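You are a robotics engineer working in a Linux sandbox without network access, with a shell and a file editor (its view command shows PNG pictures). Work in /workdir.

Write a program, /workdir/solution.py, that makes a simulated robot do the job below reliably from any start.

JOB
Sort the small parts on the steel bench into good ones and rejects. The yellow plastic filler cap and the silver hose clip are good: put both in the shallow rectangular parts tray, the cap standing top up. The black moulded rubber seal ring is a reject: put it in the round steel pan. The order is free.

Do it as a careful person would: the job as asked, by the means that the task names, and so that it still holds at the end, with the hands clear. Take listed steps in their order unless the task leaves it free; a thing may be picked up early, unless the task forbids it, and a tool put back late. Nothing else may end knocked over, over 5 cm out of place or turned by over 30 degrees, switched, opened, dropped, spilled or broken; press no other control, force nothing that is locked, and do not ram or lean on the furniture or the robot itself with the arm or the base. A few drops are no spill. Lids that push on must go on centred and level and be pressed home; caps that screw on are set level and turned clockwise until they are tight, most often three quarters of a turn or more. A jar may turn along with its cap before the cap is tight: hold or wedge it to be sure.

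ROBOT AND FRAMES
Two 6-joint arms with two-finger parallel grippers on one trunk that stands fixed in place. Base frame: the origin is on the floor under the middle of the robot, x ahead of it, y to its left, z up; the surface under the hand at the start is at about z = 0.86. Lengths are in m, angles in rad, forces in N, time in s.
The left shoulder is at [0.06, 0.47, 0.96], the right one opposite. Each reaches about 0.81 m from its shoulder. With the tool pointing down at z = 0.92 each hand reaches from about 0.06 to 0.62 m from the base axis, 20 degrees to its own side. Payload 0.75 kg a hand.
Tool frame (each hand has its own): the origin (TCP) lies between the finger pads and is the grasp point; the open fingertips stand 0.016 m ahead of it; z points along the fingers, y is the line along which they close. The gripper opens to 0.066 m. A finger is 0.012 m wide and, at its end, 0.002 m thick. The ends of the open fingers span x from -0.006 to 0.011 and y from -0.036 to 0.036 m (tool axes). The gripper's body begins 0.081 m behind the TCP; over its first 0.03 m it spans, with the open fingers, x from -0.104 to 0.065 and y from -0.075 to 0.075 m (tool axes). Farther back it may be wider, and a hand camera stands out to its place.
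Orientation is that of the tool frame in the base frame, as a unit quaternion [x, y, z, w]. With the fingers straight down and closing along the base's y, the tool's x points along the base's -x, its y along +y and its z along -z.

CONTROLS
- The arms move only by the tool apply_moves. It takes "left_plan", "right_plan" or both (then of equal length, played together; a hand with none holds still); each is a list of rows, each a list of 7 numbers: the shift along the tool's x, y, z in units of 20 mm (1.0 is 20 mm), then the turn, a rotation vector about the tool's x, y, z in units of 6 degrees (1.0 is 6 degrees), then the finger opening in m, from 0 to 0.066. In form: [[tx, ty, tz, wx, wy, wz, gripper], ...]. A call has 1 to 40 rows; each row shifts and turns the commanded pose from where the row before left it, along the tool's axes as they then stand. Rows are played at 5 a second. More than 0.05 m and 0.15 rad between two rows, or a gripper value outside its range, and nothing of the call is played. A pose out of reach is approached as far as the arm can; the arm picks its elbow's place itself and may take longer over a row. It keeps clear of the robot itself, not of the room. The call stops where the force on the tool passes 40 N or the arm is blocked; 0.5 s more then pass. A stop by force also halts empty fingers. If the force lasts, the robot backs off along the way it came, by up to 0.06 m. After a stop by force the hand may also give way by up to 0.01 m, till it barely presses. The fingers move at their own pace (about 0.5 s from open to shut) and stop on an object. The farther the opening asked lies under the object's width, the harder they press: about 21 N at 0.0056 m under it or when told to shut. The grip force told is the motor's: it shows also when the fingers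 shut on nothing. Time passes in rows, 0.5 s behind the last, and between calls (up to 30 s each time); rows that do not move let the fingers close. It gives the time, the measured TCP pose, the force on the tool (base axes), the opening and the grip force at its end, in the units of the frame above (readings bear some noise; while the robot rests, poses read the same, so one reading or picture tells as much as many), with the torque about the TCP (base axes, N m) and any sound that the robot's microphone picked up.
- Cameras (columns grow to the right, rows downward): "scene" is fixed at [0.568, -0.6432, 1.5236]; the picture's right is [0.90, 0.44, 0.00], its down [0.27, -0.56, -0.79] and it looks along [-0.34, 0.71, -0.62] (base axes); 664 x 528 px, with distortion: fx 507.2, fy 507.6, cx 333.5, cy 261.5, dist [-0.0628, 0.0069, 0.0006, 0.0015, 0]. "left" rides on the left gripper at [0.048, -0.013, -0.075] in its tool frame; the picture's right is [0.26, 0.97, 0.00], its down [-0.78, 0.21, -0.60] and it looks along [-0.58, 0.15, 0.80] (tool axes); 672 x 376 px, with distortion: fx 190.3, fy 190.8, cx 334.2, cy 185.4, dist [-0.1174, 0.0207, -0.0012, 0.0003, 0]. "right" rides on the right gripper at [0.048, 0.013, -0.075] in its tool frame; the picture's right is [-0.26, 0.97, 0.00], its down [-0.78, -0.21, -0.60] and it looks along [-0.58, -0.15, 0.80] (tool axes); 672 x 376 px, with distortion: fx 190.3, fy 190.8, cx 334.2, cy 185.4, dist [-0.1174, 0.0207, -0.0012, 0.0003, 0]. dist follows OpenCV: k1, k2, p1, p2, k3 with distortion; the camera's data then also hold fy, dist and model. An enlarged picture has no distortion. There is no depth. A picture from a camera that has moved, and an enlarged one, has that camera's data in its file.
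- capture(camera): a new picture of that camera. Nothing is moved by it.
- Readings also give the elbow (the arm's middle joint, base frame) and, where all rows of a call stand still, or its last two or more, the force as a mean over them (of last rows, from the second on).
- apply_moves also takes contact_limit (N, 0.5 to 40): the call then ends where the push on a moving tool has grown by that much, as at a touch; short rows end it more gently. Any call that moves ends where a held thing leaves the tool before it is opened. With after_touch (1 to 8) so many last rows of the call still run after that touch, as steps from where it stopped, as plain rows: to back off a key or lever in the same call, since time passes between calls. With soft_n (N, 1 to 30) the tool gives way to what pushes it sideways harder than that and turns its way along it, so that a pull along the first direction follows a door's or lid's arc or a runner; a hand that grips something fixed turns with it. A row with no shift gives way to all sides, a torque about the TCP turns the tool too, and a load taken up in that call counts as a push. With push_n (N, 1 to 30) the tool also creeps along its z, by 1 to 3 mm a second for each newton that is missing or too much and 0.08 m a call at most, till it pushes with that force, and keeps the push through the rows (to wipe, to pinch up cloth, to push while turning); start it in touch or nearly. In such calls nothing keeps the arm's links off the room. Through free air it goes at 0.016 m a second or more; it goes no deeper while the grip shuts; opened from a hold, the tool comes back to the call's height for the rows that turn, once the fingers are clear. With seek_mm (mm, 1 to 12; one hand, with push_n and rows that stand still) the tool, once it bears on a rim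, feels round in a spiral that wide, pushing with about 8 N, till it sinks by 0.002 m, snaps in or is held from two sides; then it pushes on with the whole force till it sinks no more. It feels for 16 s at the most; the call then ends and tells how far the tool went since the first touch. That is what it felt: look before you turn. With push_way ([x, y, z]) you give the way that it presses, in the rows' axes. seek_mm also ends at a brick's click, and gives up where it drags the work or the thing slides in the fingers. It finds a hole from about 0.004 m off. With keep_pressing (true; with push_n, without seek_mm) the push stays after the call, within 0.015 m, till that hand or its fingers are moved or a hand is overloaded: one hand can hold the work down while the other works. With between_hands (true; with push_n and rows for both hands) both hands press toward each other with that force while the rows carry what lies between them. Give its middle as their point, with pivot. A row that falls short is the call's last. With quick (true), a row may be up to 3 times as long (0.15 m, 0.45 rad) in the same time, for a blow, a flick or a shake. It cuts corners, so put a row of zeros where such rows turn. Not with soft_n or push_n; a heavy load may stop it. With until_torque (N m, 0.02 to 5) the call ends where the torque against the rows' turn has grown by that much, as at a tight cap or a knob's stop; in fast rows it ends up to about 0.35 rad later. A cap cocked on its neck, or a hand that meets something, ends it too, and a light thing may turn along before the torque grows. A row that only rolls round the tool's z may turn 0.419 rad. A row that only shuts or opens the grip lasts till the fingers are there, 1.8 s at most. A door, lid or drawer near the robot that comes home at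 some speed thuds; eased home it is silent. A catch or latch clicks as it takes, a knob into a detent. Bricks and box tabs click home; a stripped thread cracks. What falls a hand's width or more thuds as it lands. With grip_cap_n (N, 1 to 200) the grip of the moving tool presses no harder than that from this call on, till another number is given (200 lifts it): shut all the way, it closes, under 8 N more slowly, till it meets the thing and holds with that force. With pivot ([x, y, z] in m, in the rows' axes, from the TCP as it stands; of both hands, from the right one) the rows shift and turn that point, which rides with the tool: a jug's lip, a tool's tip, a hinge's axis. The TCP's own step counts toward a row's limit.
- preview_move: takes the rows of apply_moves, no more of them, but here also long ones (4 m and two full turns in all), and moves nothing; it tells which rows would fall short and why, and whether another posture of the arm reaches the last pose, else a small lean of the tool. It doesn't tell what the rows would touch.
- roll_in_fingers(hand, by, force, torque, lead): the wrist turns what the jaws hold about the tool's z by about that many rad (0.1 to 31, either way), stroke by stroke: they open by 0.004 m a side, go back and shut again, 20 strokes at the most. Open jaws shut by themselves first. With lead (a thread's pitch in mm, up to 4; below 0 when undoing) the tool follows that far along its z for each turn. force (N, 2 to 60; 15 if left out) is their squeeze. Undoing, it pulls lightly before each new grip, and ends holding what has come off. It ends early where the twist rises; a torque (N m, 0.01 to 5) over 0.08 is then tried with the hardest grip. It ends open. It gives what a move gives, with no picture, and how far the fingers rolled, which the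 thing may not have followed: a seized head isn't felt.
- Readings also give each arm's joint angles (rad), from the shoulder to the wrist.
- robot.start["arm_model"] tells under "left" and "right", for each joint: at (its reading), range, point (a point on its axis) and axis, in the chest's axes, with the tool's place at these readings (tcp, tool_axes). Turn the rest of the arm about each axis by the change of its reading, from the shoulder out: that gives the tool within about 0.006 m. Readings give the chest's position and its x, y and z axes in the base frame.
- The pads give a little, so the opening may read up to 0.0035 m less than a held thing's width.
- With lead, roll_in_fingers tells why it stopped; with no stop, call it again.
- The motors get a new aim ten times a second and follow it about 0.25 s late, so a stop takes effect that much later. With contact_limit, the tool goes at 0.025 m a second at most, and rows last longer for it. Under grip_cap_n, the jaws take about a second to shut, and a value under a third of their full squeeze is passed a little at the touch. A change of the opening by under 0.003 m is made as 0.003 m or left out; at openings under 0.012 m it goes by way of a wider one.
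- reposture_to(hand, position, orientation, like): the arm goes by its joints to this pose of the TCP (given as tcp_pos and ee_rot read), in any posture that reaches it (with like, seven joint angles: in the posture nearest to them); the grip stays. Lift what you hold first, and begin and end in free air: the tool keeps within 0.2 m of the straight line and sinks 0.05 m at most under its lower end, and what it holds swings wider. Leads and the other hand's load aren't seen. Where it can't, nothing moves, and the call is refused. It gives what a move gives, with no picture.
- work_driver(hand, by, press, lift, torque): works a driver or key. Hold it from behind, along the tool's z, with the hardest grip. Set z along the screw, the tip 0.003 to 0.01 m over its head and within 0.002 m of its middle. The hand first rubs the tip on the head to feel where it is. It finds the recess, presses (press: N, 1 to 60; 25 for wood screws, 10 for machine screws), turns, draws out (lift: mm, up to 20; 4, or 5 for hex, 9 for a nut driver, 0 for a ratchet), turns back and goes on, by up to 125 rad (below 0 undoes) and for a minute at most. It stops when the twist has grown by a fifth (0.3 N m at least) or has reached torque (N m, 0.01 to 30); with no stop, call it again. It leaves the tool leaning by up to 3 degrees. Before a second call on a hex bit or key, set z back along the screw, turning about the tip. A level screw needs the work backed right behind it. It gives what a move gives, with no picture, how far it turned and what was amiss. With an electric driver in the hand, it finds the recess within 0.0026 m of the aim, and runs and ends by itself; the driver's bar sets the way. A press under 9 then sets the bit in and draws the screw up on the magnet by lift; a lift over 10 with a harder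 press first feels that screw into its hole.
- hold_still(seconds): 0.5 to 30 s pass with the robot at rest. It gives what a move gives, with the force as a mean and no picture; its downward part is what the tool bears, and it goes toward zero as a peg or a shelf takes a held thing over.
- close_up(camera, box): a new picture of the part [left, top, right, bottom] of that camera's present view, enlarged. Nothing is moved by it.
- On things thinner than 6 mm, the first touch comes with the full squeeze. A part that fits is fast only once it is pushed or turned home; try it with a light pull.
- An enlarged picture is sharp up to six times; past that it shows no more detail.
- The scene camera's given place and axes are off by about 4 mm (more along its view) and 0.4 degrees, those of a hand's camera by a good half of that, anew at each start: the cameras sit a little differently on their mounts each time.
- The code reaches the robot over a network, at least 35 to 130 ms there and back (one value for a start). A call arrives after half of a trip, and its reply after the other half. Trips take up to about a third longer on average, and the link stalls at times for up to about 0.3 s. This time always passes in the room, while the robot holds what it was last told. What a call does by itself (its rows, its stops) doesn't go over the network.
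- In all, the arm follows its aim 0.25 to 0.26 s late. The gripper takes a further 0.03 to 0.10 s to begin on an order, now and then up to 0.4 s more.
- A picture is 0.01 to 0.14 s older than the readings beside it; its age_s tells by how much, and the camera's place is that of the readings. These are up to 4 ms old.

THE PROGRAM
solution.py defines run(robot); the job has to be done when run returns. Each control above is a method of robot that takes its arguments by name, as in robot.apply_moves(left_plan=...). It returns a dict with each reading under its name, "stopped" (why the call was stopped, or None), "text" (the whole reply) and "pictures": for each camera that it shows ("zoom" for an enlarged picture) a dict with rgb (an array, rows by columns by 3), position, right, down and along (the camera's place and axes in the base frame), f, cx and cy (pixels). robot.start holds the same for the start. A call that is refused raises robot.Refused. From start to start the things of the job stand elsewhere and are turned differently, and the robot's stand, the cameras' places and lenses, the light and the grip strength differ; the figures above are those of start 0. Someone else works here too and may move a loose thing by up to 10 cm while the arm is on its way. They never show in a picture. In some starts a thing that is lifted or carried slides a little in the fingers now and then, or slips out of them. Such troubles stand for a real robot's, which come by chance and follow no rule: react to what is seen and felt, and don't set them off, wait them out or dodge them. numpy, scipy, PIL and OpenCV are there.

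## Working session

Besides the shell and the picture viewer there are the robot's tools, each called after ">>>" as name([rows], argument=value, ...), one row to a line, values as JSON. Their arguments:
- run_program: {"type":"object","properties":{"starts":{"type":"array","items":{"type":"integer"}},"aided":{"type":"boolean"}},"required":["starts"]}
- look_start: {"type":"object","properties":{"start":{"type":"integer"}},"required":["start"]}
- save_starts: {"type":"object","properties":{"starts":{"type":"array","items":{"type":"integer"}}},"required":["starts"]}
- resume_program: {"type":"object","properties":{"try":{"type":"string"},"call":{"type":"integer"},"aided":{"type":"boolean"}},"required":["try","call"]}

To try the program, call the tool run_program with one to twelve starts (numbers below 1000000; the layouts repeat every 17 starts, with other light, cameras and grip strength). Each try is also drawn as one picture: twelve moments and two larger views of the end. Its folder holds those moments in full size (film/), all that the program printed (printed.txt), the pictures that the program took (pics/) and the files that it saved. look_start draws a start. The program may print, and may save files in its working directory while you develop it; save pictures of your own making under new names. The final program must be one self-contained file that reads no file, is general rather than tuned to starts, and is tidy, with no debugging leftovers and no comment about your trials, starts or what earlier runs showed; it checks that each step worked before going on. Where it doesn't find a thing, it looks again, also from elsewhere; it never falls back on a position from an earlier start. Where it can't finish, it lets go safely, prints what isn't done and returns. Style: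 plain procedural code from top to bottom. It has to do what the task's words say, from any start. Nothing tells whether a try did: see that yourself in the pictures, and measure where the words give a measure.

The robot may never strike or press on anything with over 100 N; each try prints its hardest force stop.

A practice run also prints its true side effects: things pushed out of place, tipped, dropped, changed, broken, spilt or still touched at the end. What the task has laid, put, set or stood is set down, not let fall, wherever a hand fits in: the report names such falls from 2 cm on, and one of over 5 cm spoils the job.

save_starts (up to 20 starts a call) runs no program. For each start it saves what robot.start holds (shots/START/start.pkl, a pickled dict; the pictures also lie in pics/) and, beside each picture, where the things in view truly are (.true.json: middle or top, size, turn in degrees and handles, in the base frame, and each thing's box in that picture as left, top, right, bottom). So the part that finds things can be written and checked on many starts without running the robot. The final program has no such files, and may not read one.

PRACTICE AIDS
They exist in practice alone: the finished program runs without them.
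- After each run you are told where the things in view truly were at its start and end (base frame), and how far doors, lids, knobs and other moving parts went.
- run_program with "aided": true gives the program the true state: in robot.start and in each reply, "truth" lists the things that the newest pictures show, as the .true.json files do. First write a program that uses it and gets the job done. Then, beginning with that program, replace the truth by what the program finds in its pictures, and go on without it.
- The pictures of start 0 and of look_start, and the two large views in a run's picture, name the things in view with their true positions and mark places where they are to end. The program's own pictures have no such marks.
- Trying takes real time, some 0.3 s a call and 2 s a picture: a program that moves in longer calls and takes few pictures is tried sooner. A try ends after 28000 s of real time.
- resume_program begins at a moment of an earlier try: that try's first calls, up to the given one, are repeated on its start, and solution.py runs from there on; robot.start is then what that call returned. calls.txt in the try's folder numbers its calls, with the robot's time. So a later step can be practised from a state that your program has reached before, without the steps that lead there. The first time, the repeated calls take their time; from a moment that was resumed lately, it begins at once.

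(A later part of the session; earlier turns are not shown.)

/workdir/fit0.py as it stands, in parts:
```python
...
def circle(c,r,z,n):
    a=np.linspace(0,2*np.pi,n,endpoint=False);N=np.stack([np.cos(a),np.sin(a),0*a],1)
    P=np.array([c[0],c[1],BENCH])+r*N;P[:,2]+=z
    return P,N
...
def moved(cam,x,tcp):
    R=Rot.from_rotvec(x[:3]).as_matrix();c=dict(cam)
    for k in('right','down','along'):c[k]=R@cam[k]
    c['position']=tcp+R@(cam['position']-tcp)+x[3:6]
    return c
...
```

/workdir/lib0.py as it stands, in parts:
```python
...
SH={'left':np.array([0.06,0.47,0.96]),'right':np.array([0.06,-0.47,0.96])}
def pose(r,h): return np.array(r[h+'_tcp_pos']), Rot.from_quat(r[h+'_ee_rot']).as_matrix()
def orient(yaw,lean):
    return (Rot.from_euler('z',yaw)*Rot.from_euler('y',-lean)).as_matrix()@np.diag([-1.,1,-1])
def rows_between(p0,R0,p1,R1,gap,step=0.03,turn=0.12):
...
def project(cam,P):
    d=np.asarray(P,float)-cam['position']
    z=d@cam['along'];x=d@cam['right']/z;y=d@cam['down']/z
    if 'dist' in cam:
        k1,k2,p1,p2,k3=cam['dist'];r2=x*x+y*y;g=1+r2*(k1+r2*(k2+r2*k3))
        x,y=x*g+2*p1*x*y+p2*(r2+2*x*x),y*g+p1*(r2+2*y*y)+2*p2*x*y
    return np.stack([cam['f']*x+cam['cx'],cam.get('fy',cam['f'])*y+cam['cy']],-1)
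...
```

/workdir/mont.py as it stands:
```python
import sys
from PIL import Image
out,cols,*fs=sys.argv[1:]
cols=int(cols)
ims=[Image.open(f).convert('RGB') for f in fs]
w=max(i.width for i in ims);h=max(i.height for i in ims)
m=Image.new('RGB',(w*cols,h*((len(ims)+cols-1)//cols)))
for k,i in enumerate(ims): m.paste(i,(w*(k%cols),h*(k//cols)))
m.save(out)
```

View /tmp/a.png

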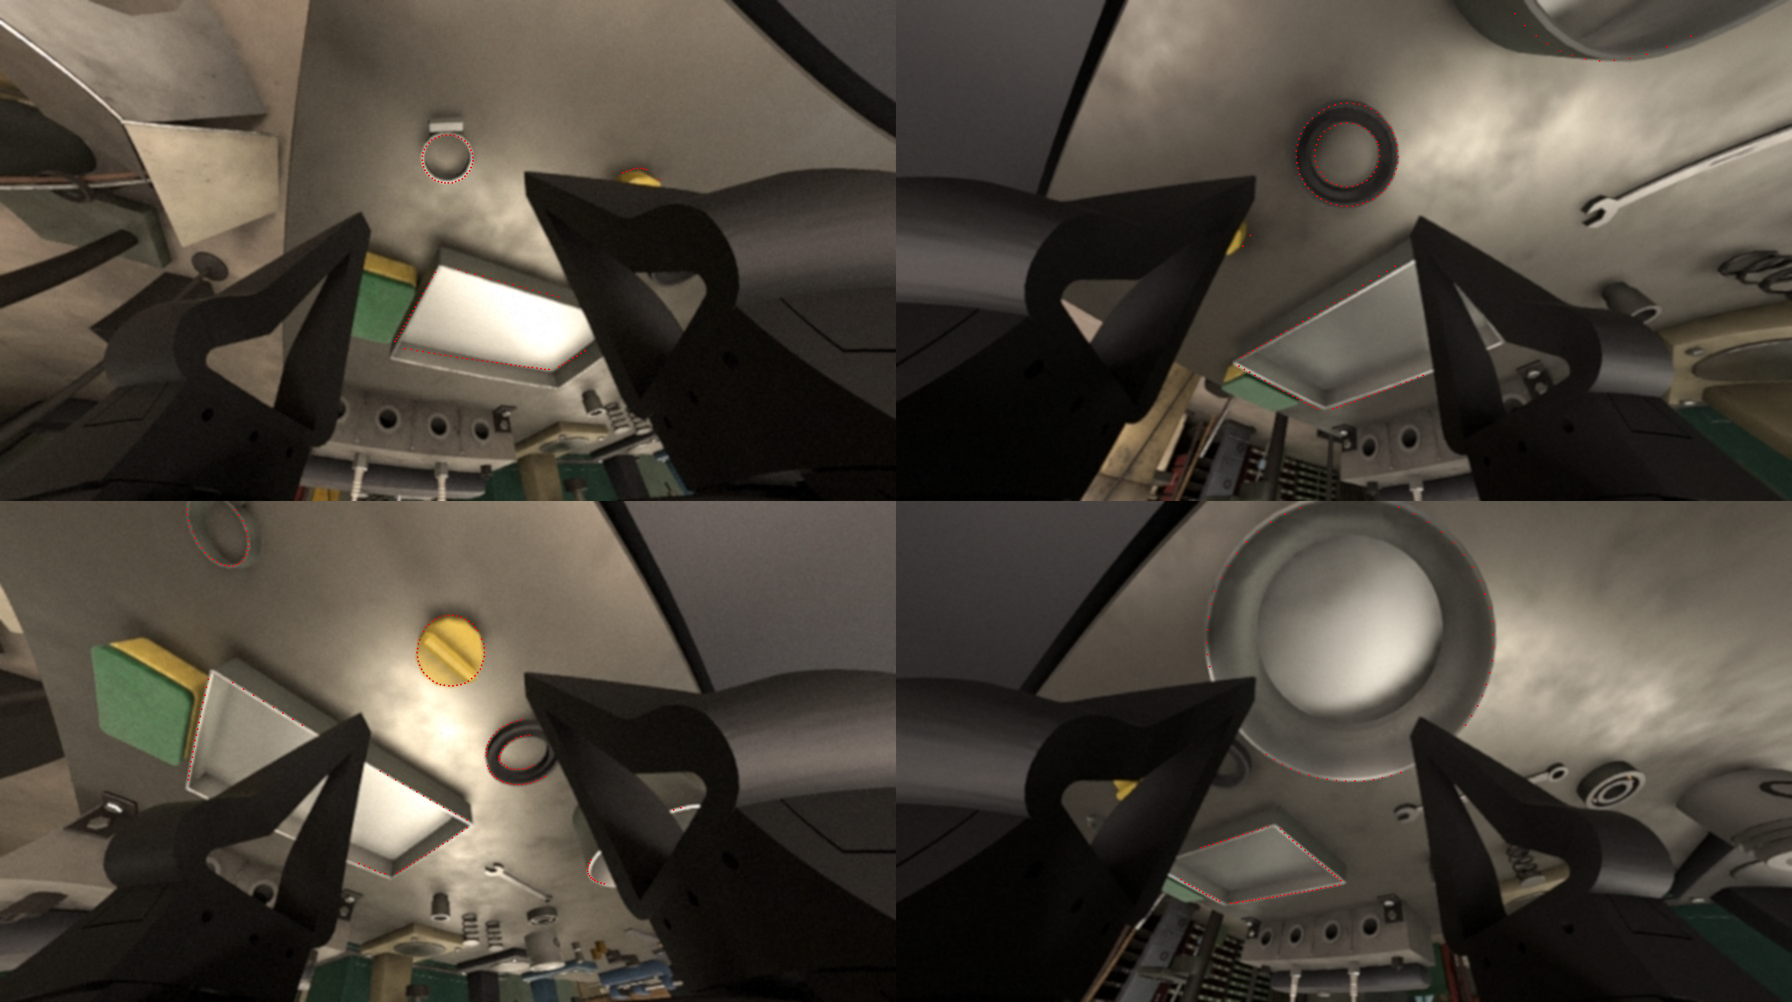

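```bash
cd /workdir; cat > boxerr.py <<'E'
import json,itertools
from fit0 import *
from scipy.optimize import least_squares
for s in range(17):
    st=pickle.load(open(f'shots/{s}/start.pkl','rb'));out=f'{s:2d}'
    for h in('left','right','scene'):
        cam=st['pictures'][h];H,W=cam['rgb'].shape[:2]
        p,R=pose(st,h) if h!='scene' else (np.array([0.4,0,0.86]),np.eye(3))
        th=[t for t in json.load(open(f'shots/{s}/pics/000_{h}.true.json'))['things'] if 'box' in t and len(t.get('size',[]))==3 and min(t['box'][:2])>1 and t['box'][2]<W-2 and t['box'][3]<H-2]
        if len(th)<4: out+=' | '+' '*46;continue
        def res(x):
            c=moved(cam,x,p);r=[]
            for t in th:
                C=np.array(list(itertools.product((-.5,.5),repeat=3)))*t['size']@Rot.from_euler('z',t['yaw'],degrees=True).as_matrix().T+t['centre']
                uv=project(c,C);r+=list(np.r_[uv.min(0),uv.max(0)]-t['box'])
            return np.r_[r,x[:3]/0.1,x[3:]/0.01]
        o=least_squares(res,np.zeros(6),loss='soft_l1')
        out+=' | '+' '.join('%5.1f'%v for v in np.r_[np.degrees(R.T@o.x[:3]),o.x[3:]*1000])+' n%2d r%.1f'%(len(th),np.median(np.abs(o.fun)))
    print(out)
E
python3 boxerr.py
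```

```text
 0 |  -2.6   5.2  -1.9   3.4 -19.2  31.3 n 6 r2.2 |   0.2   3.5  -3.0   6.8  -9.9  19.1 n 4 r0.8 |   0.3   2.2  -0.2  -6.0  -4.8   0.6 n 6 r0.9
 1 |  -0.5   0.9  -1.1  -3.8 -16.2  21.5 n 5 r1.7 |   0.4  -3.9  -3.2   3.8  -1.4   8.8 n 4 r0.6 |   0.4   0.7   0.1   0.0  -0.7  13.2 n 5 r1.4
 2 |   5.1   3.3  -0.9  -4.2  -7.4  13.4 n 6 r1.2 |                                                |   0.9   2.7  -0.1   1.7 -13.9   0.6 n 6 r2.2
 3 |   1.3   4.0  -0.3   1.7   3.1   9.6 n 7 r0.9 |  -0.5   4.5  -1.4   7.5  -1.6   7.9 n 5 r1.0 |   2.3   2.1  -0.8   5.1  -5.4  10.8 n 7 r1.5
 4 |                                                |  -4.2   2.0  -0.3  -8.6   0.8  21.1 n 5 r1.2 |  16.5  -6.5  -2.9  24.5   3.3  86.4 n 5 r3.4
 5 |  -4.0  -0.2   1.0   7.8  -6.3  10.1 n 7 r1.1 |                                                |   1.2   0.8  -0.7   8.6   2.7   8.3 n 7 r1.1
 6 |   1.5   1.6   0.4   4.0  15.6  -6.6 n 4 r0.7 |   2.1  -0.4  -1.5  13.7   4.9  12.6 n 5 r0.9 |   0.3   1.6   0.0  -5.8  -3.0   8.5 n10 r1.1
 7 |  -6.0   1.6  -3.5  -8.5 -26.4  35.0 n 4 r2.3 |  -4.2   2.3  -3.7  -4.0 -13.9  25.1 n 4 r0.7 |   0.6   2.4  -0.7   4.0   7.1   0.2 n 5 r1.2
 8 |  -6.9  -2.6  -0.3   5.8 -13.9  13.6 n 5 r1.2 |  -0.9   2.4   0.1  -1.8  -8.3  10.8 n 5 r1.0 |   2.4   1.0  -0.7  11.4   6.6  16.2 n 5 r1.9
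 9 |   0.5   1.2  -3.7   2.8 -10.2  13.0 n 6 r1.4 |                                                |   0.4   1.1  -0.4  -0.2  -2.2  -1.9 n 6 r1.1
10 |  -6.0   0.9  -0.8  -2.6  -9.3  13.1 n 5 r1.2 |  -3.2   5.0  -0.4  -4.8 -21.8  39.2 n 4 r1.1 |   0.6   1.9   0.4   5.4 -10.0  21.1 n 5 r2.5
11 |  -3.6   2.3   0.5  12.1   4.3  13.4 n 7 r1.1 |  -1.9  -3.3  -6.7  -2.2   5.2  10.9 n 4 r1.0 |   1.3   1.6  -0.1  10.0   5.3   9.3 n 7 r1.5
12 |   1.1   5.2  -4.0   3.0 -27.7  36.8 n 6 r2.1 |   1.8   4.4  -2.3  14.0  -6.3  21.1 n 4 r0.9 |   2.9   4.8   0.2   9.5 -10.3   4.4 n 6 r1.6
13 |   0.1   0.7  -3.0  -1.8 -10.7  12.5 n 7 r1.2 |                                                |  -0.2   0.9   0.6  10.3  -3.5   6.5 n 9 r0.9
14 |   0.2   4.3   5.3  14.0  -6.7  19.5 n 9 r1.5 |                                                |   0.0   2.5   0.1  -1.0 -14.2   6.8 n 6 r1.7
15 |   2.5   2.0  -0.9  -0.2   3.7  14.0 n 7 r1.5 |   1.6   9.7   0.6  36.4  19.0  35.3 n 4 r1.2 |   0.6  -0.6   0.2  22.4  12.4  20.5 n 6 r2.1
16 |  -0.6   4.6  -1.3  -3.8   0.2  18.9 n 6 r1.8 |  -3.0   0.2   1.4   7.7   3.2  13.5 n 4 r1.0 |   2.2   5.0  -0.7   3.9   7.5  14.6 n 6 r0.9
```

```bash
cd /workdir; cat lib0.py > solution.py; cat >> solution.py <<'E'
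def run(robot):
    r=robot.start;log=[]
    cmd={h:pose(r,h) for h in SH}
    def go(h,p,R,gap=0.066,**kw):
        r=robot.apply_moves(**{h+'_plan':rows_between(*cmd[h],np.array(p),R,gap,**kw)});cmd[h]=(np.array(p),R);return r
    go('left',[0.26,0.53,1.12],orient(0,0))
    sc=robot.start['pictures']['scene']
    for yaw,gap in ((0,0.066),(np.pi/2,0.066),(0,0.012)):
        r=go('right',[0.36,-0.05,0.96],orient(yaw,0),gap)
        p,R=pose(r,'right');u,v=project(sc,p+[0,0,0.07])
        log.append((robot.close_up(camera='scene',box=[int(u-90),int(v-72),int(u+90),int(v+72)])['pictures']['zoom'],r,robot.capture(camera='right')['pictures']['right']))
    rows=rows_between(*cmd['right'],np.array([0.55,0.0,1.0]),orient(0.7,0),0.066)
    q=robot.preview_move(right_plan=rows);print(q)
    r=go('right',[0.55,0.0,1.0],orient(0.7,0));print(r['stopped'],[l for l in r['text'].split('\n') if not l.startswith(('left','chest'))])
    pickle.dump(log,open('log.pkl','wb'))
E
```

```text
(no output)
```

>>> run_program(starts=[11], aided=true)

```text
start 11: the program ran to its end; ended at 14 s after 12 calls; force stops 0; side effects: none; picture: runs/004_start11/film.png
truly, at the start (base frame, m): oil filler cap middle [0.33, -0.08, 0.873], turned -90.0 degrees; parts tray top [0.52, -0.08, 0.863], turned -90.0 degrees; 36 mm hose clip middle [0.299, -0.197, 0.866], turned -131.0 degrees; 72 mm oil seal middle [0.344, 0.039, 0.865], turned -39.0 degrees; drip pan middle [0.371, 0.334, 0.893], turned 107.0 degrees; parts tray middle [0.52, -0.08, 0.875], turned -90.0 degrees; sponge middle [0.52, -0.25, 0.876]; combination spanner middle [0.53, 0.259, 0.864], turned -96.0 degrees; fitting bench bushes drawer middle [0.342, 0.01, 0.721], slid to 0.0 (shut 0.0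, open 0.288); wrench socket middle [0.65, 0.18, 0.879], turned -90.0 degrees
truly, at the end (base frame, m): oil filler cap middle [0.33, -0.08, 0.873], turned -90.0 degrees; parts tray top [0.52, -0.08, 0.863], turned -90.0 degrees; 36 mm hose clip middle [0.299, -0.197, 0.866], turned -131.0 degrees; 72 mm oil seal middle [0.344, 0.039, 0.865], turned -39.0 degrees; drip pan middle [0.371, 0.334, 0.893], turned 107.0 degrees; parts tray middle [0.52, -0.08, 0.875], turned -90.0 degrees; sponge middle [0.52, -0.25, 0.876]; fitting bench bushes drawer middle [0.342, 0.01, 0.721], slid to 0.0 (shut 0.0, open 0.288); combination spanner middle [0.53, 0.259, 0.864], turned -96.0 degrees; wrench socket middle [0.65, 0.18, 0.879], turned -90.0 degrees; fitting bench springs drawer middle [0.342, 0.01, 0.606], slid to 0.0 (shut 0.0, open 0.288); left spark plug middle [0.82, -0.05, 0.972], turned -90.0 degrees; left stud nut middle [0.82, 0.04, 0.953], turned -90.0 degrees; fitting bench sockets drawer middle [0.342, 0.6, 0.721], slid to 0.0 (shut 0.0, open 0.288); valve spring retainer middle [0.69, 0.29, 0.899], slid to -0.0 (shut 0.0, open 0.018); valve spring middle [0.69, 0.29, 0.874], turned -90.0 degrees
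truly, parts that move: fitting bench bushes drawer slides from 0 (shut) to 288 (open) mm: 0 at the start, 0 to 0 on the way, 0 at the end; fitting bench sockets drawer slides from 0 (shut) to 288 (open) mm: 0 at the start, 0 to 0 on the way, 0 at the end; fitting bench springs drawer slides from 0 (shut) to 288 (open) mm: 0 at the start, 0 to 0 on the way, 0 at the end; valve spring retainer slides from 0 (shut) to 18 (open) mm: -0 at the start, -0 to -0 on the way, -0 at the end
 'size': [0.046, 0.046, 0.026], 'yaw': -90.0, 'tilt': 0, 'foot_top_z': [0.86, 0.886]}, {'name': 'parts tray', 'top': [0.52, -0.08, 0.863], 'size': [0.24, 0.14], 'yaw': -90.0}, {'name': '36 mm hose clip', 'centre': [0.299, -0.197, 0.866], 'size': [0.043, 0.033, 0.012], 'yaw': -131.0, 'tilt': 0, 'foot_top_z': [0.86, 0.872]}, {'name': '72 mm oil seal', 'centre': [0.344, 0.039, 0.865], 'size': [0.067, 0.067, 0.01], 'yaw': -39.0, 'tilt': 0, 'foot_top_z': [0.86, 0.87]}, {'name': 'drip pan', 'centre': [0.371, 0.334, 0.893], 'size': [0.152, 0.148, 0.065], 'yaw': 107.0, 'tilt': 0, 'foot_top_z': [0.86, 0.925]}, {'name': 'parts tray', 'centre': [0.52, -0.08, 0.875], 'size': [0.26, 0.16, 0.03], 'yaw': -90.0, 'tilt': 0, 'foot_top_z': [0.86, 0.89]}, {'name': 'fitting bench bushes drawer', 'centre': [0.342, 0.01, 0.721], 'handles': [[0.184, 0.01, 0.722]], 'moves': 'slides', 'axis': [-1.0, 0.0, 0.0], 'now': 0.0, 'shut_open': [0.0, 0.288]}, {'name': 'sponge', 'centre': [0.52, -0.25, 0.876], 'corners': [[0.565, -0.28, 0.889], [0.565, -0.22, 0.863], [0.475, -0.22, 0.863], [0.475, -0.28, 0.863]], 'top_z': 0.892}, {'name': 'combination spanner', 'centre': [0.53, 0.259, 0.864], 'size': [0.191, 0.026, 0.007], 'yaw': -96.0, 'tilt': 0, 'foot_top_z': [0.86, 0.867]}, {'name': 'fitting bench springs drawer', 'centre': [0.342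, 0.01, 0.606], 'handles': [[0.184, 0.01, 0.607]], 'moves': 'slides', 'axis': [-1.0, 0.0, 0.0], 'now': 0.0, 'shut_open': [0.0, 0.288]}, {'name': 'wrench socket', 'centre': [0.65, 0.18, 0.879], 'size': [0.033, 0.028, 0.038], 'yaw': -90.0, 'tilt': 0, 'foot_top_z': [0.86, 0.898]}, {'name': 'fitting bench sockets drawer', 'centre': [0.342, 0.6, 0.721], 'handles': [[0.184, 0.6, 0.722]], 'moves': 'slides', 'axis': [-1.0, 0.0, 0.0], 'now': 0.0, 'shut_open': [0.0, 0.288]}, {'name': '62 mm ball bearing', 'centre': [0.59, 0.4, 0.869], 'size': [0.057, 0.057, 0.018], 'yaw': -90.0, 'tilt': 0, 'foot_top_z': [0.86, 0.878]}], 'pictures': {}}
None ['t: 14.0', 'right_tcp_pos: [0.4213, -0.0323, 0.981]', 'right_ee_rot: [-0.11, 0.994, 0.007, 0.006]', 'right_wrist_force: [-0.8, 0.1, 3.7]', 'right_ft_torque: [-0.07, 0.18, -0.01]', 'right_finger_gap: 0.0659', 'right_gripper_force: 0.1', 'right_joint angles: [0.88, 0.984, 0.0, 0.23, 0.003, 1.909, 0.66]', 'right_elbow: [0.2399, -0.2521, 1.076]', 'right hand out of reach, approached as far as the arm can: row 3 (row 3: the arm is stretched; short by 0.023 m and 0.07 rad)', "right joints allow a turn about the tool's z of: [2.269, -3.665]"]
```

```bash
cd /workdir; cat > v3.py <<'E'
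import pickle,cv2,glob
from lib0 import *
log=pickle.load(open(sorted(glob.glob('runs/*start11'))[-1]+'/log.pkl','rb'))
for i,(c,r,hc) in enumerate(log):
    p,R=pose(r,'right');im=c['rgb'][...,::-1].copy();im=(255*(im/255.)**0.6).astype(np.uint8)
    for z in(0.016,-0.014,-0.044,-0.081):
        for s in np.arange(-0.08,0.081,0.01):
            P=p+R@(np.array([0,s,z]) if i!=1 else np.array([s,0.033,z]))
            cv2.circle(im,tuple(np.round(project(c,P)).astype(int)),2 if abs(s)>1e-6 else 4,(0,0,255),-1)
    cv2.imwrite(f'/tmp/l{i}.png',im)
E
python3 v3.py; python3 mont.py /tmp/a.png 3 /tmp/l{0,1,2}.png
```

```text
(no output)
```

View /tmp/a.png

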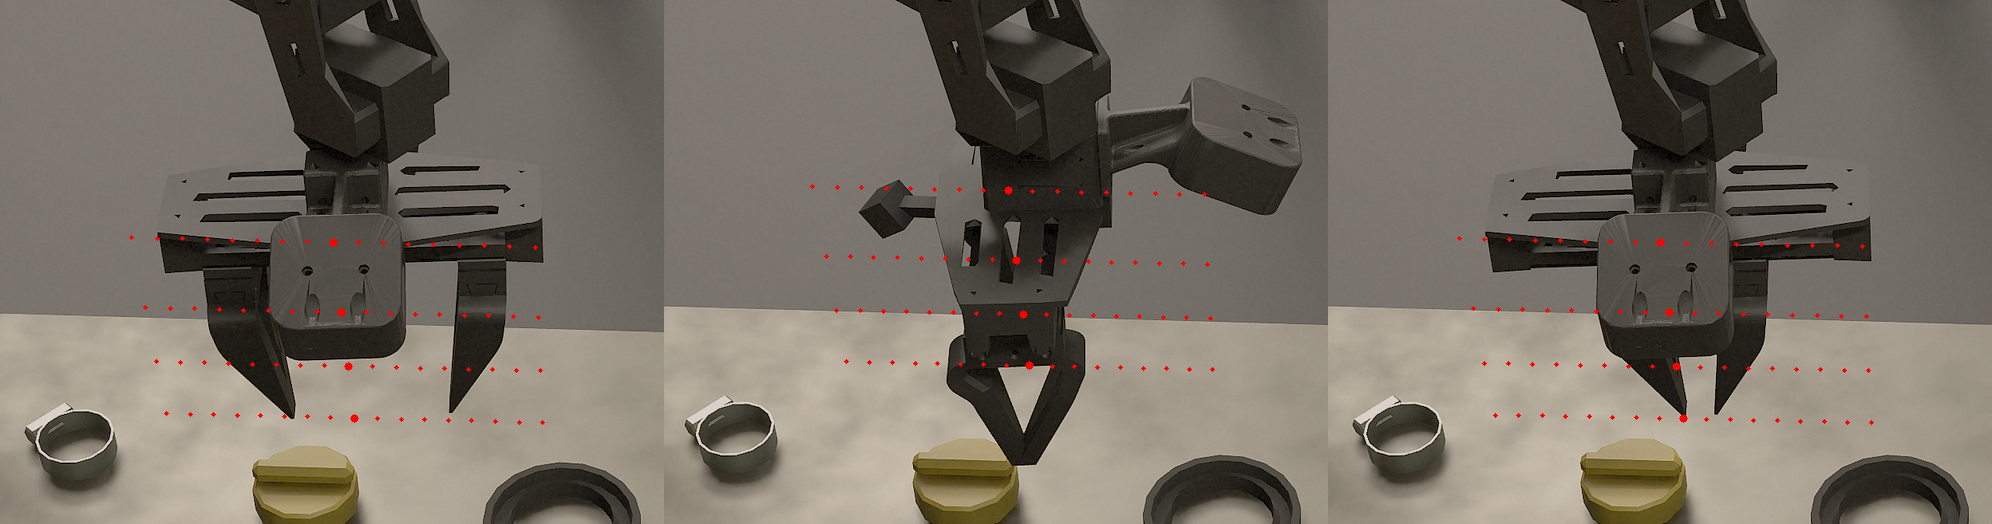

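```bash
cd /workdir; cat > v4.py <<'E'
import pickle,cv2,glob
from lib0 import *
log=pickle.load(open(sorted(glob.glob('runs/*start11'))[-1]+'/log.pkl','rb'))
c,r,hc=log[0];p,R=pose(r,'right')
res=0.00025
x=np.arange(-0.06,0.05,res);z=np.arange(-0.085,0.03,res);X,Z=np.meshgrid(x,z)
P=np.stack([X,np.full_like(X,-0.033),Z],-1)@R.T+p
uv=project(hc,P).astype(np.float32)
im=cv2.remap(hc['rgb'],uv[...,0],uv[...,1],cv2.INTER_CUBIC)[...,::-1];im=(255*np.clip(im/140.,0,1)**0.6).astype(np.uint8).copy()
for a in np.arange(-0.06,0.05,0.01):
    for b in np.arange(-0.08,0.03,0.01): cv2.circle(im,(int(round((a+0.06)/res)),int(round((b+0.085)/res))),3 if abs(a)+abs(b)<1e-6 else 1,(0,0,255),-1)
cv2.imwrite('/tmp/l0.png',im)
cv2.imwrite('/tmp/l1.png',(255*(hc['rgb'][...,::-1]/255.)**0.55).astype(np.uint8))
cv2.imwrite('/tmp/l2.png',(255*(log[2][2]['rgb'][...,::-1]/255.)**0.55).astype(np.uint8))
E
python3 v4.py; python3 mont.py /tmp/a.png 3 /tmp/l{0,1,2}.png
```

```text
(no output)
```

View /tmp/a.png

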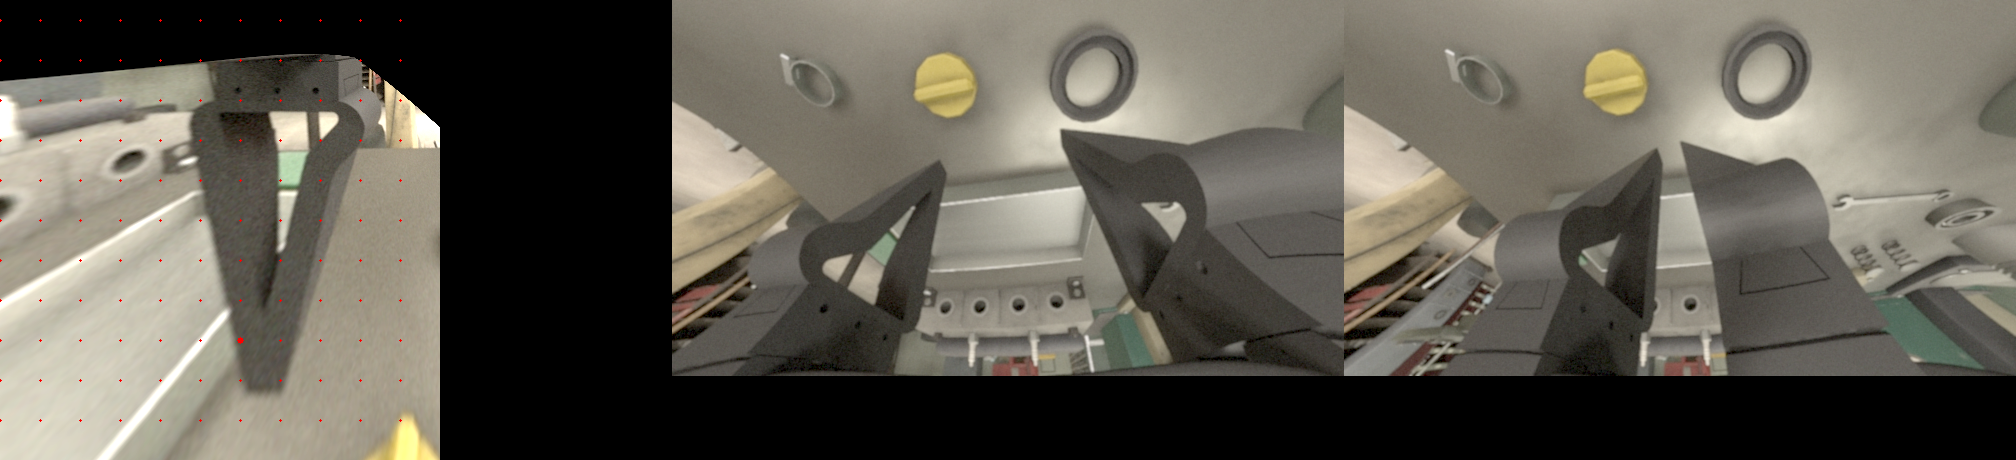

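```bash
mkdir -p /workdir/dev; cd /workdir/dev; cat > part_plan.py <<'E'
BENCH = 0.86
SHOULDER = {"left": np.array([0.06, 0.47, 0.96]), "right": np.array([0.06, -0.47, 0.96])}
WRIST_TO_TCP = 0.2
ARM_REACH = 0.593
FULL_GAP = 0.066

TRAY_HALF = np.array([0.13, 0.08])
SPONGE_HALF = np.array([0.045, 0.03])
FLOOR_THICKNESS = 0.003
RADIUS = {"cap": 0.024, "clip": 0.018, "seal": 0.036, "pan": 0.076}
HEIGHT = {"cap": 0.026, "clip": 0.012, "seal": 0.010, "pan": 0.065, "tray": 0.030, "sponge": 0.032}
WALL_HEIGHT = {"cap": 0.015, "clip": 0.012, "seal": 0.010}
GOAL = {"cap": "tray", "clip": "tray", "seal": "pan"}


def heading(yaw):
    return np.array([np.cos(yaw), np.sin(yaw), 0.0])


def wrap(angle):
    return (angle + np.pi) % (2 * np.pi) - np.pi


def in_axes_of(thing, points):
    d = np.asarray(points)[..., :2] - thing[:2]
    c, s = np.cos(thing[3]), np.sin(thing[3])
    return d @ np.array([[c, -s], [s, c]])


def outside_by(name, thing, points):
    """Horizontal distance of points from a thing's outline, negative inside."""
    local = in_axes_of(thing, points)
    if name in ("tray", "sponge"):
        return (np.abs(local) - (TRAY_HALF if name == "tray" else SPONGE_HALF)).max(-1)
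    distance = np.linalg.norm(local, axis=-1) - RADIUS[name]
    if name == "clip":
        distance = np.minimum(distance, (np.abs(local - [0.023, 0]) - [0.005, 0.011]).max(-1))
    return distance


def clearance(points, things):
    room = np.full(points.shape[:-2], 1.0)
    for name, thing in things.items():
        aside = outside_by(name, thing, points)
        if name in ("tray", "pan"):
            aside = np.abs(aside + 0.002) - 0.002
        above = points[..., 2] - thing[2] - HEIGHT[name]
        room = np.minimum(room, np.maximum(aside, above).min(-1))
    return room


def tool_axes(yaw, lean):
    turn = Rotation.from_euler("ZY", [yaw, -lean]).as_matrix()
    return turn @ np.diag([-1.0, 1.0, -1.0])


def azimuth(hand, point):
    return np.arctan2(point[1] - SHOULDER[hand][1], point[0] - SHOULDER[hand][0])


def stretch(hand, tcp, axes):
    return np.linalg.norm(tcp - WRIST_TO_TCP * axes[:, 2] - SHOULDER[hand], axis=-1)


def gripper_points(gap):
    points = [(x, y, -0.081) for x in np.linspace(-0.104, 0.065, 9) for y in np.linspace(-0.075, 0.075, 9)]
    for back in np.linspace(0, 0.09, 16):
        near, far = np.interp(back, [0, 0.066], [0.011, 0.034]), np.interp(back, [0, 0.066], [-0.004, -0.018])
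        thickness = np.interp(back, [0, 0.046], [0.003, 0.022])
        points += [(x, side * (gap / 2 + thickness), 0.016 - back) for x in (near, far) for side in (1, -1)]
    return np.array(points)


def tcp_for(name, foot, axes, shift):
    tip_depth = max(-axes[2] @ [x, 0, 0.016] for x in (0.0, 0.009))
    pad = axes @ [0.004, shift, 0]
    pad += axes[:, 2] * (WALL_HEIGHT[name] / 2 - tip_depth - pad[2]) / axes[2, 2]
    return foot + [-pad[0], -pad[1], tip_depth]


def grips(name, part, yaw):
    """(shift of the part's centre along tool y, gripped width, cost)"""
    if name == "cap":
        return [(0.0, 0.046, 0.0)]
    if name == "seal":
        return [(0.030, 0.012, 0.0), (-0.030, 0.012, 0.0)]
    across = np.sin(part[3] - yaw)
    if abs(across) < 0.5:
        return [(0.0, 0.035, 2 * across ** 2)]
    if abs(across) > 0.97:
        return [(-0.005 * np.sign(across), 0.046, 0.7)]
    return []


def crowding(room, wanted):
    return 3 * np.clip(1 - room / wanted, 0, None) ** 2 + 100 * np.clip(0.002 - room, 0, None) / 0.01


def strain(hand, tcp, axes, rise):
    reach = stretch(hand, tcp + [0, 0, rise], axes)
    return np.where(reach < ARM_REACH, np.clip((reach - 0.56) / 0.04, 0, None) ** 2, np.inf)


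def best_pick(name, things, hand, lean):
    part = things[name]
    others = {k: v for k, v in things.items() if k != name}
    best = {}
    for turn in np.radians(np.arange(-100, 101, 10)):
        yaw = azimuth(hand, part) + turn
        axes = tool_axes(yaw, lean)
        for shift, width, cost in grips(name, part, yaw):
            tcp = tcp_for(name, part[:3], axes, shift)
            gap = min(width + 0.021, FULL_GAP)
            room = clearance(tcp + gripper_points(gap) @ axes.T, others)
            cost += 0.25 * turn ** 2 + crowding(room, 0.02) + strain(hand, tcp, axes, 0.06)
            if cost < best.get(shift, {"cost": np.inf})["cost"]:
                best[shift] = dict(name=name, hand=hand, lean=lean, yaw=yaw, shift=shift, width=width, gap=gap, cost=cost, room=room)
    return list(best.values())


def spots_in(name, thing):
    half = TRAY_HALF - 0.04 if name == "tray" else np.array([0.02, 0.02])
    along, across = np.meshgrid(*[np.arange(-h, h + 0.001, 0.01) for h in half])
    return (thing[:3] + [0, 0, FLOOR_THICKNESS] + along.reshape(-1, 1) * heading(thing[3])
            + across.reshape(-1, 1) * heading(thing[3] + np.pi / 2))


def best_place(grip, things, spots, rise):
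    name, hand = grip["name"], grip["hand"]
    others = {k: v for k, v in things.items() if k != name}
    rim = np.array([heading(a) for a in np.linspace(0, 2 * np.pi, 16, endpoint=False)]) * (0.03 if name == "clip" else RADIUS[name])
    part_room = clearance(spots[:, None] + rim, others)
    shape = gripper_points(grip["width"] + 0.012)
    best = {"cost": np.inf}
    for turn in np.radians(np.arange(-90, 91, 15)):
        yaw = azimuth(hand, spots.mean(0)) + turn
        axes = tool_axes(yaw, grip["lean"])
        tcps = tcp_for(name, spots, axes, grip["shift"])
        cost = 0.25 * turn ** 2 + strain(hand, tcps, axes, rise)
        able = np.flatnonzero(np.isfinite(cost))
        if len(able):
            room = np.minimum(part_room[able], clearance(tcps[able, None] + shape @ axes.T, others))
            cost = cost[able] + crowding(room - 0.008, 0.025)
            if cost.min() < best["cost"]:
                best = dict(cost=cost.min(), spot=spots[able[cost.argmin()]], yaw=yaw, room=room[cost.argmin()])
    return best


def plan(name, things):
    goal = GOAL[name]
    spots = spots_in(goal, things[goal])
    best = (np.inf, None, None)
    for hand in SHOULDER:
        for lean in np.radians(np.arange(0, 41, 5)):
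            for grip in best_pick(name, things, hand, lean):
                cost = grip["cost"] + 4 * lean ** 2
                if cost < best[0]:
                    place = best_place(grip, things, spots, HEIGHT[goal] + 0.025)
                    if cost + place["cost"] < best[0]:
                        best = (cost + place["cost"], grip, place)
    return best
E
cat > head.py <<'E'
import cv2
import numpy as np
from scipy.spatial.transform import Rotation

E
cat > truthlib.py <<'E'
import json
NAMES={'oil filler cap':'cap','36 mm hose clip':'clip','72 mm oil seal':'seal','drip pan':'pan','parts tray':'tray','sponge':'sponge'}
def from_truth(lst,T=None):
    T={} if T is None else T
    for t in lst:
        k=NAMES.get(t['name'])
        if k and 'centre' in t:
            if k=='sponge':
                c=np.array(t['corners']);d=c[2]-c[1];T[k]=np.array([*t['centre'][:2],0.86,np.arctan2(d[1],d[0])]);continue
            a=np.radians(t['yaw']);T[k]=np.array([*t['centre'][:2],t['foot_top_z'][0],a])
            if k=='clip':T[k][:2]-=0.005*np.array([np.cos(a),np.sin(a)])
    return T
def start_truth(s):
    T={}
    for c in('scene','left','right'):from_truth(json.load(open(f'/workdir/shots/{s}/pics/000_{c}.true.json'))['things'],T)
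    T.setdefault('sponge',np.array([T['tray'][0],T['tray'][1]-0.17,0.86,0]))
    return T
E
cat head.py part_plan.py truthlib.py > t_plan.py; cat >> t_plan.py <<'E'
import time
for s in range(17):
    T=start_truth(s);o=f'{s:2d}';t0=time.time()
    for n in('cap','clip','seal'):
        c,g,p=plan(n,T)
        if g is None:o+=' | NONE';continue
        o+=f" | {n} {g['hand'][0]} c{c:4.1f} lean{np.degrees(g['lean']):3.0f} turn{np.degrees(wrap(g['yaw']-azimuth(g['hand'],T[n]))):4.0f} w{g['width']*1000:.0f} room {g['room']*1000:2.0f}/{p['room']*1000:2.0f}"
        T[n]=np.array([*p['spot'],T[n][3]+p['yaw']-g['yaw']])
    print(o,'%.1fs'%(time.time()-t0))
E
python3 t_plan.py
```

```text
 0 | cap r c 0.4 lean 10 turn   0 w46 room 58/29 | clip r c 2.0 lean 25 turn -10 w35 room 56/22 | seal l c 1.4 lean  5 turn   0 w12 room 27/16 1.3s
 1 | cap l c 2.6 lean 30 turn -20 w46 room 18/21 | clip r c 4.0 lean 30 turn -50 w35 room 71/13 | seal l c 1.4 lean  5 turn   0 w12 room 27/16 0.8s
 2 | cap l c 0.6 lean 15 turn   0 w46 room 34/30 | clip l c 2.3 lean 30 turn -10 w35 room 50/23 | seal l c 1.4 lean  0 turn   0 w12 room 67/16 0.9s
 3 | cap r c 0.0 lean  0 turn -10 w46 room 18/34 | clip r c 0.8 lean 15 turn  10 w35 room 75/24 | seal l c 1.9 lean 10 turn -30 w12 room 66/15 1.1s
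 4 | cap r c 4.8 lean 40 turn   0 w46 room 26/11 | clip r c74.9 lean 35 turn  60 w46 room 34/ 3 | seal l c 1.4 lean  0 turn   0 w12 room 32/16 0.8s
 5 | cap l c 1.3 lean 25 turn   0 w46 room 45/27 | clip l c 4.3 lean 35 turn -40 w35 room 38/13 | seal l c 1.4 lean  0 turn   0 w12 room 67/16 1.0s
 6 | cap r c 0.0 lean  0 turn   0 w46 room 40/34 | clip r c 0.9 lean 15 turn -40 w35 room 27/24 | seal l c 2.6 lean 15 turn -20 w12 room 55/13 1.0s
 7 | cap r c 4.8 lean 40 turn   0 w46 room 38/11 | clip r c75.1 lean 35 turn  70 w46 room 23/ 3 | seal l c 1.4 lean  0 turn  10 w12 room 32/16 0.7s
 8 | cap r c 2.7 lean 35 turn   0 w46 room 24/19 | clip r c42.1 lean 40 turn  20 w35 room 108/ 6 | seal l c 1.4 lean  5 turn -20 w12 room 56/16 0.9s
 9 | cap r c 0.4 lean 10 turn   0 w46 room 58/29 | clip r c 2.0 lean 25 turn -10 w35 room 38/22 | seal l c 1.4 lean  0 turn   0 w12 room 23/16 1.3s
10 | cap l c 1.3 lean 25 turn  20 w46 room 21/27 | clip l c 4.3 lean 35 turn -30 w35 room 17/13 | seal l c 1.4 lean  0 turn   0 w12 room 40/16 0.9s
11 | cap r c 0.4 lean 10 turn   0 w46 room 52/29 | clip r c 1.9 lean 25 turn   0 w35 room 80/22 | seal l c 1.4 lean  0 turn   0 w12 room 28/16 1.3s
12 | cap r c 0.4 lean 10 turn   0 w46 room 20/29 | clip r c 2.2 lean 25 turn  50 w35 room 80/22 | seal l c 1.4 lean  0 turn   0 w12 room 32/16 1.2sTraceback (most recent call last):
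  File "/workdir/dev/t_plan.py", line 185, in <module>
    T=start_truth(s);o=f'{s:2d}';t0=time.time()
  File "/workdir/dev/t_plan.py", line 181, in start_truth
    T.setdefault('sponge',np.array([T['tray'][0],T['tray'][1]-0.17,0.86,0]))
                                    ~^^^^^^^^
KeyError: 'tray'
```

```bash
cd /workdir/dev; python3 - <<'E'
s=open('part_plan.py').read()
s=s.replace('''    points = [(x, y, -0.081) for x in np.linspace(-0.104, 0.065, 9) for y in np.linspace(-0.075, 0.075, 9)]
''','''    points = [(x, y, -0.081) for x in (-0.03, 0.04) for y in np.linspace(-0.075, 0.075, 9)]
    points += [(x, y, -0.078) for x in (-0.104, -0.07, 0.052, 0.065) for y in (-0.025, 0, 0.025)]
''').replace("ARM_REACH = 0.593","ARM_REACH = 0.597")
s=s[:s.index('def best_place')]+'''def place_costs(grip, things, spots):
    name, hand = grip["name"], grip["hand"]
    others = {k: v for k, v in things.items() if k != name}
    rim = np.array([heading(a) for a in np.linspace(0, 2 * np.pi, 16, endpoint=False)]) * (0.028 if name == "clip" else RADIUS[name])
    part_room = clearance(spots[:, None] + rim, others)
    shape = gripper_points(grip["width"] + 0.012)
    costs, yaws, rooms = np.full(len(spots), np.inf), np.zeros(len(spots)), np.zeros(len(spots))
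    for turn in np.radians(np.arange(-90, 91, 15)):
        yaw = azimuth(hand, spots.mean(0)) + turn
        axes = tool_axes(yaw, grip["lean"])
        tcps = tcp_for(name, spots, axes, grip["shift"])
        cost = 0.25 * turn ** 2 + strain(hand, tcps, axes, 0.02)
        able = np.isfinite(cost)
        room = np.zeros(len(spots))
        room[able] = np.minimum(part_room[able], clearance(tcps[able, None] + shape @ axes.T, others))
        cost += crowding(room - 0.006, 0.022)
        better = cost < costs
        costs[better], yaws[better], rooms[better] = cost[better], yaw, room[better]
    return costs, yaws, rooms


def plan(name, things, leave_room):
    goal = GOAL[name]
    spots = spots_in(goal, things[goal])
    options = [grip for hand in SHOULDER for lean in np.radians(np.arange(0, 41, 5)) for grip in best_pick(name, things, hand, lean)]
    placed = [place_costs(grip, things, spots) for grip in options]
    costs = np.array([grip["cost"] + 4 * grip["lean"] ** 2 + p[0] for grip, p in zip(options, placed)])
    total = costs
    if leave_room:
        apart = np.linalg.norm(spots[:, None] - spots, axis=-1) > 0.075
        total = costs + np.minimum(np.where(apart, costs.min(0), np.inf).min(1), 100)
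    g, s = np.unravel_index(total.argmin(), costs.shape)
    return costs[g, s], options[g], dict(spot=spots[s], yaw=placed[g][1][s], room=placed[g][2][s])
'''
open('part_plan.py','w').write(s)
E
sed -i "s/    T.setdefault('sponge'/    T.setdefault('tray',T['cap']+[0.19,0,0,0])\n    T.setdefault('sponge'/" truthlib.py
cat > t_plan_tail.py <<'E'
import time,sys
for s in range(17):
    T=start_truth(s);o=f'{s:2d}';t0=time.time()
    for i,n in enumerate(sys.argv[1:]):
        c,g,p=plan(n,T,i==0)
        o+=f" | {n} {g['hand'][0]} c{c:4.1f} lean{np.degrees(g['lean']):3.0f} turn{np.degrees(wrap(g['yaw']-azimuth(g['hand'],T[n]))):4.0f} w{g['width']*1000:.0f} room {g['room']*1000:2.0f}/{p['room']*1000:2.0f} {np.round((p['spot']-T[GOAL[n]][:3])[:2]*100)}"
        T[n]=np.array([*p['spot'],T[n][3]+p['yaw']-g['yaw']])
    print(o,'%.1fs'%(time.time()-t0))
E
cat head.py part_plan.py truthlib.py t_plan_tail.py > t_plan.py; python3 t_plan.py cap clip seal; python3 t_plan.py clip cap | grep -E '^( 4| 7| 8|13|15| 1) '
```

```text
 0 | cap r c 0.3 lean  5 turn   0 w46 room 55/24 [-2. -5.] | clip r c 0.9 lean 20 turn -10 w35 room 55/21 [1. 2.] | seal l c 0.9 lean  5 turn   0 w12 room 43/16 [2. 0.] 1.5s
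 1 | cap l c 2.0 lean 25 turn -20 w46 room 20/17 [0. 5.] | clip r c 2.9 lean 30 turn -50 w35 room 71/17 [ 1. -4.] | seal l c 0.9 lean  0 turn   0 w12 room 31/16 [ 1. -2.] 0.7s
 2 | cap l c 0.4 lean 10 turn   0 w46 room 37/23 [-1.  5.] | clip l c 1.5 lean 25 turn -10 w35 room 51/22 [ 0. -4.] | seal l c 0.9 lean  0 turn   0 w12 room 64/16 [ 1. -2.] 0.9s
 3 | cap r c 0.1 lean  0 turn -10 w46 room 18/28 [-2.  3.] | clip r c 0.2 lean  0 turn  10 w35 room 66/26 [ 0. -5.] | seal l c 1.4 lean 10 turn -30 w12 room 69/15 [2. 1.] 2.1s
 4 | cap r c 4.3 lean 30 turn   0 w46 room 34/ 9 [-2. -7.] | clip r c 4.9 lean 40 turn -10 w35 room 65/ 9 [ 3. -3.] | seal l c 0.9 lean  0 turn   0 w12 room 37/16 [-0. -2.] 0.7s
 5 | cap l c 1.2 lean 20 turn   0 w46 room 49/19 [-1.  6.] | clip l c 2.3 lean 30 turn -40 w35 room 43/19 [ 1. -1.] | seal l c 0.9 lean  0 turn   0 w12 room 64/16 [ 1. -2.] 0.9s
 6 | cap r c 0.1 lean  0 turn   0 w46 room 40/28 [-2.  3.] | clip r c 0.4 lean  0 turn -40 w35 room 17/26 [ 0. -5.] | seal l c 2.0 lean 15 turn -20 w12 room 56/13 [2. 0.] 1.6s
 7 | cap r c 4.3 lean 30 turn   0 w46 room 48/ 9 [-2. -7.] | clip r c 4.9 lean 40 turn -10 w35 room 57/ 9 [ 3. -3.] | seal l c 0.9 lean  0 turn  10 w12 room 32/16 [ 0. -2.] 0.7s
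 8 | cap r c 2.7 lean 15 turn   0 w46 room 28/12 [-3. -6.] | clip r c 2.6 lean 35 turn  20 w35 room 108/18 [ 3. -2.] | seal l c 0.9 lean  5 turn -20 w12 room 78/16 [2. 1.] 0.8s
 9 | cap r c 0.3 lean  5 turn   0 w46 room 55/24 [-2. -5.] | clip r c 0.9 lean 20 turn -10 w35 room 38/21 [1. 2.] | seal l c 0.9 lean  0 turn   0 w12 room 23/16 [-0. -2.] 1.5s
10 | cap l c 1.2 lean 20 turn  20 w46 room 20/19 [-1.  6.] | clip l c 2.5 lean 35 turn -30 w35 room 25/19 [ 2. -1.] | seal l c 0.9 lean  0 turn   0 w12 room 40/16 [1. 2.] 0.9s
11 | cap r c 0.3 lean  5 turn   0 w46 room 54/24 [-2. -5.] | clip r c 0.9 lean 20 turn   0 w35 room 81/21 [1. 2.] | seal l c 0.9 lean  0 turn   0 w12 room 28/16 [ 1. -2.] 1.5s
12 | cap r c 0.3 lean  5 turn  10 w46 room 25/24 [-2. -5.] | clip r c 1.1 lean 20 turn  50 w35 room 88/21 [1. 2.] | seal l c 0.9 lean  0 turn   0 w12 room 29/16 [2. 0.] 1.4s
13 | cap l c 0.5 lean  5 turn  50 w46 room 20/24 [-2.  5.] | clip l c 1.1 lean 20 turn  50 w35 room 34/22 [ 1. -2.] | seal l c 0.9 lean  0 turn   0 w12 room 32/16 [ 0. -2.] 1.3s
14 | cap l c 0.3 lean  5 turn   0 w46 room 36/24 [-2.  5.] | clip r c 2.7 lean 30 turn  20 w35 room 25/17 [ 1. -4.] | seal l c 0.9 lean  0 turn   0 w12 room 63/16 [1. 2.] 1.2s
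15 | cap r c 0.1 lean  5 turn  10 w46 room 19/32 [-1.  4.] | clip r c 1.1 lean 10 turn -30 w46 room 20/22 [ 1. -5.] | seal l c 2.0 lean 15 turn  20 w12 room 74/13 [-0. -2.] 1.7s
16 | cap r c 0.3 lean  5 turn   0 w46 room 39/24 [-2. -5.] | clip r c 0.9 lean 20 turn -10 w35 room 67/21 [1. 2.] | seal l c 0.9 lean  0 turn  10 w12 room 30/16 [-1. -2.] 1.7s
 1 | clip r c 3.7 lean 25 turn -50 w35 room 58/11 [-2. -7.] | cap l c 1.8 lean 30 turn -20 w46 room 18/23 [2. 3.] 0.4s
 4 | clip r c 4.3 lean 30 turn -10 w35 room 65/ 8 [-2. -7.] | cap r c 4.6 lean 35 turn   0 w46 room 35/ 8 [ 1. -3.] 0.4s
 7 | clip r c 4.3 lean 30 turn -10 w35 room 57/ 8 [-2. -7.] | cap r c 4.7 lean 40 turn   0 w46 room 48/ 9 [ 2. -3.] 0.4s
 8 | clip r c 1.8 lean 25 turn  20 w35 room 39/17 [-1. -6.] | cap r c 2.8 lean 35 turn   0 w46 room 35/18 [ 3. -1.] 0.5s
13 | clip l c 0.6 lean  5 turn  50 w35 room 25/25 [0. 7.] | cap l c 0.9 lean 20 turn   0 w46 room 39/21 [1. 0.] 1.0s
15 | clip r c 0.9 lean  5 turn -30 w46 room 19/31 [-1.  3.] | cap r c 0.2 lean  0 turn  20 w46 room 23/22 [ 0. -5.] 1.4s
```

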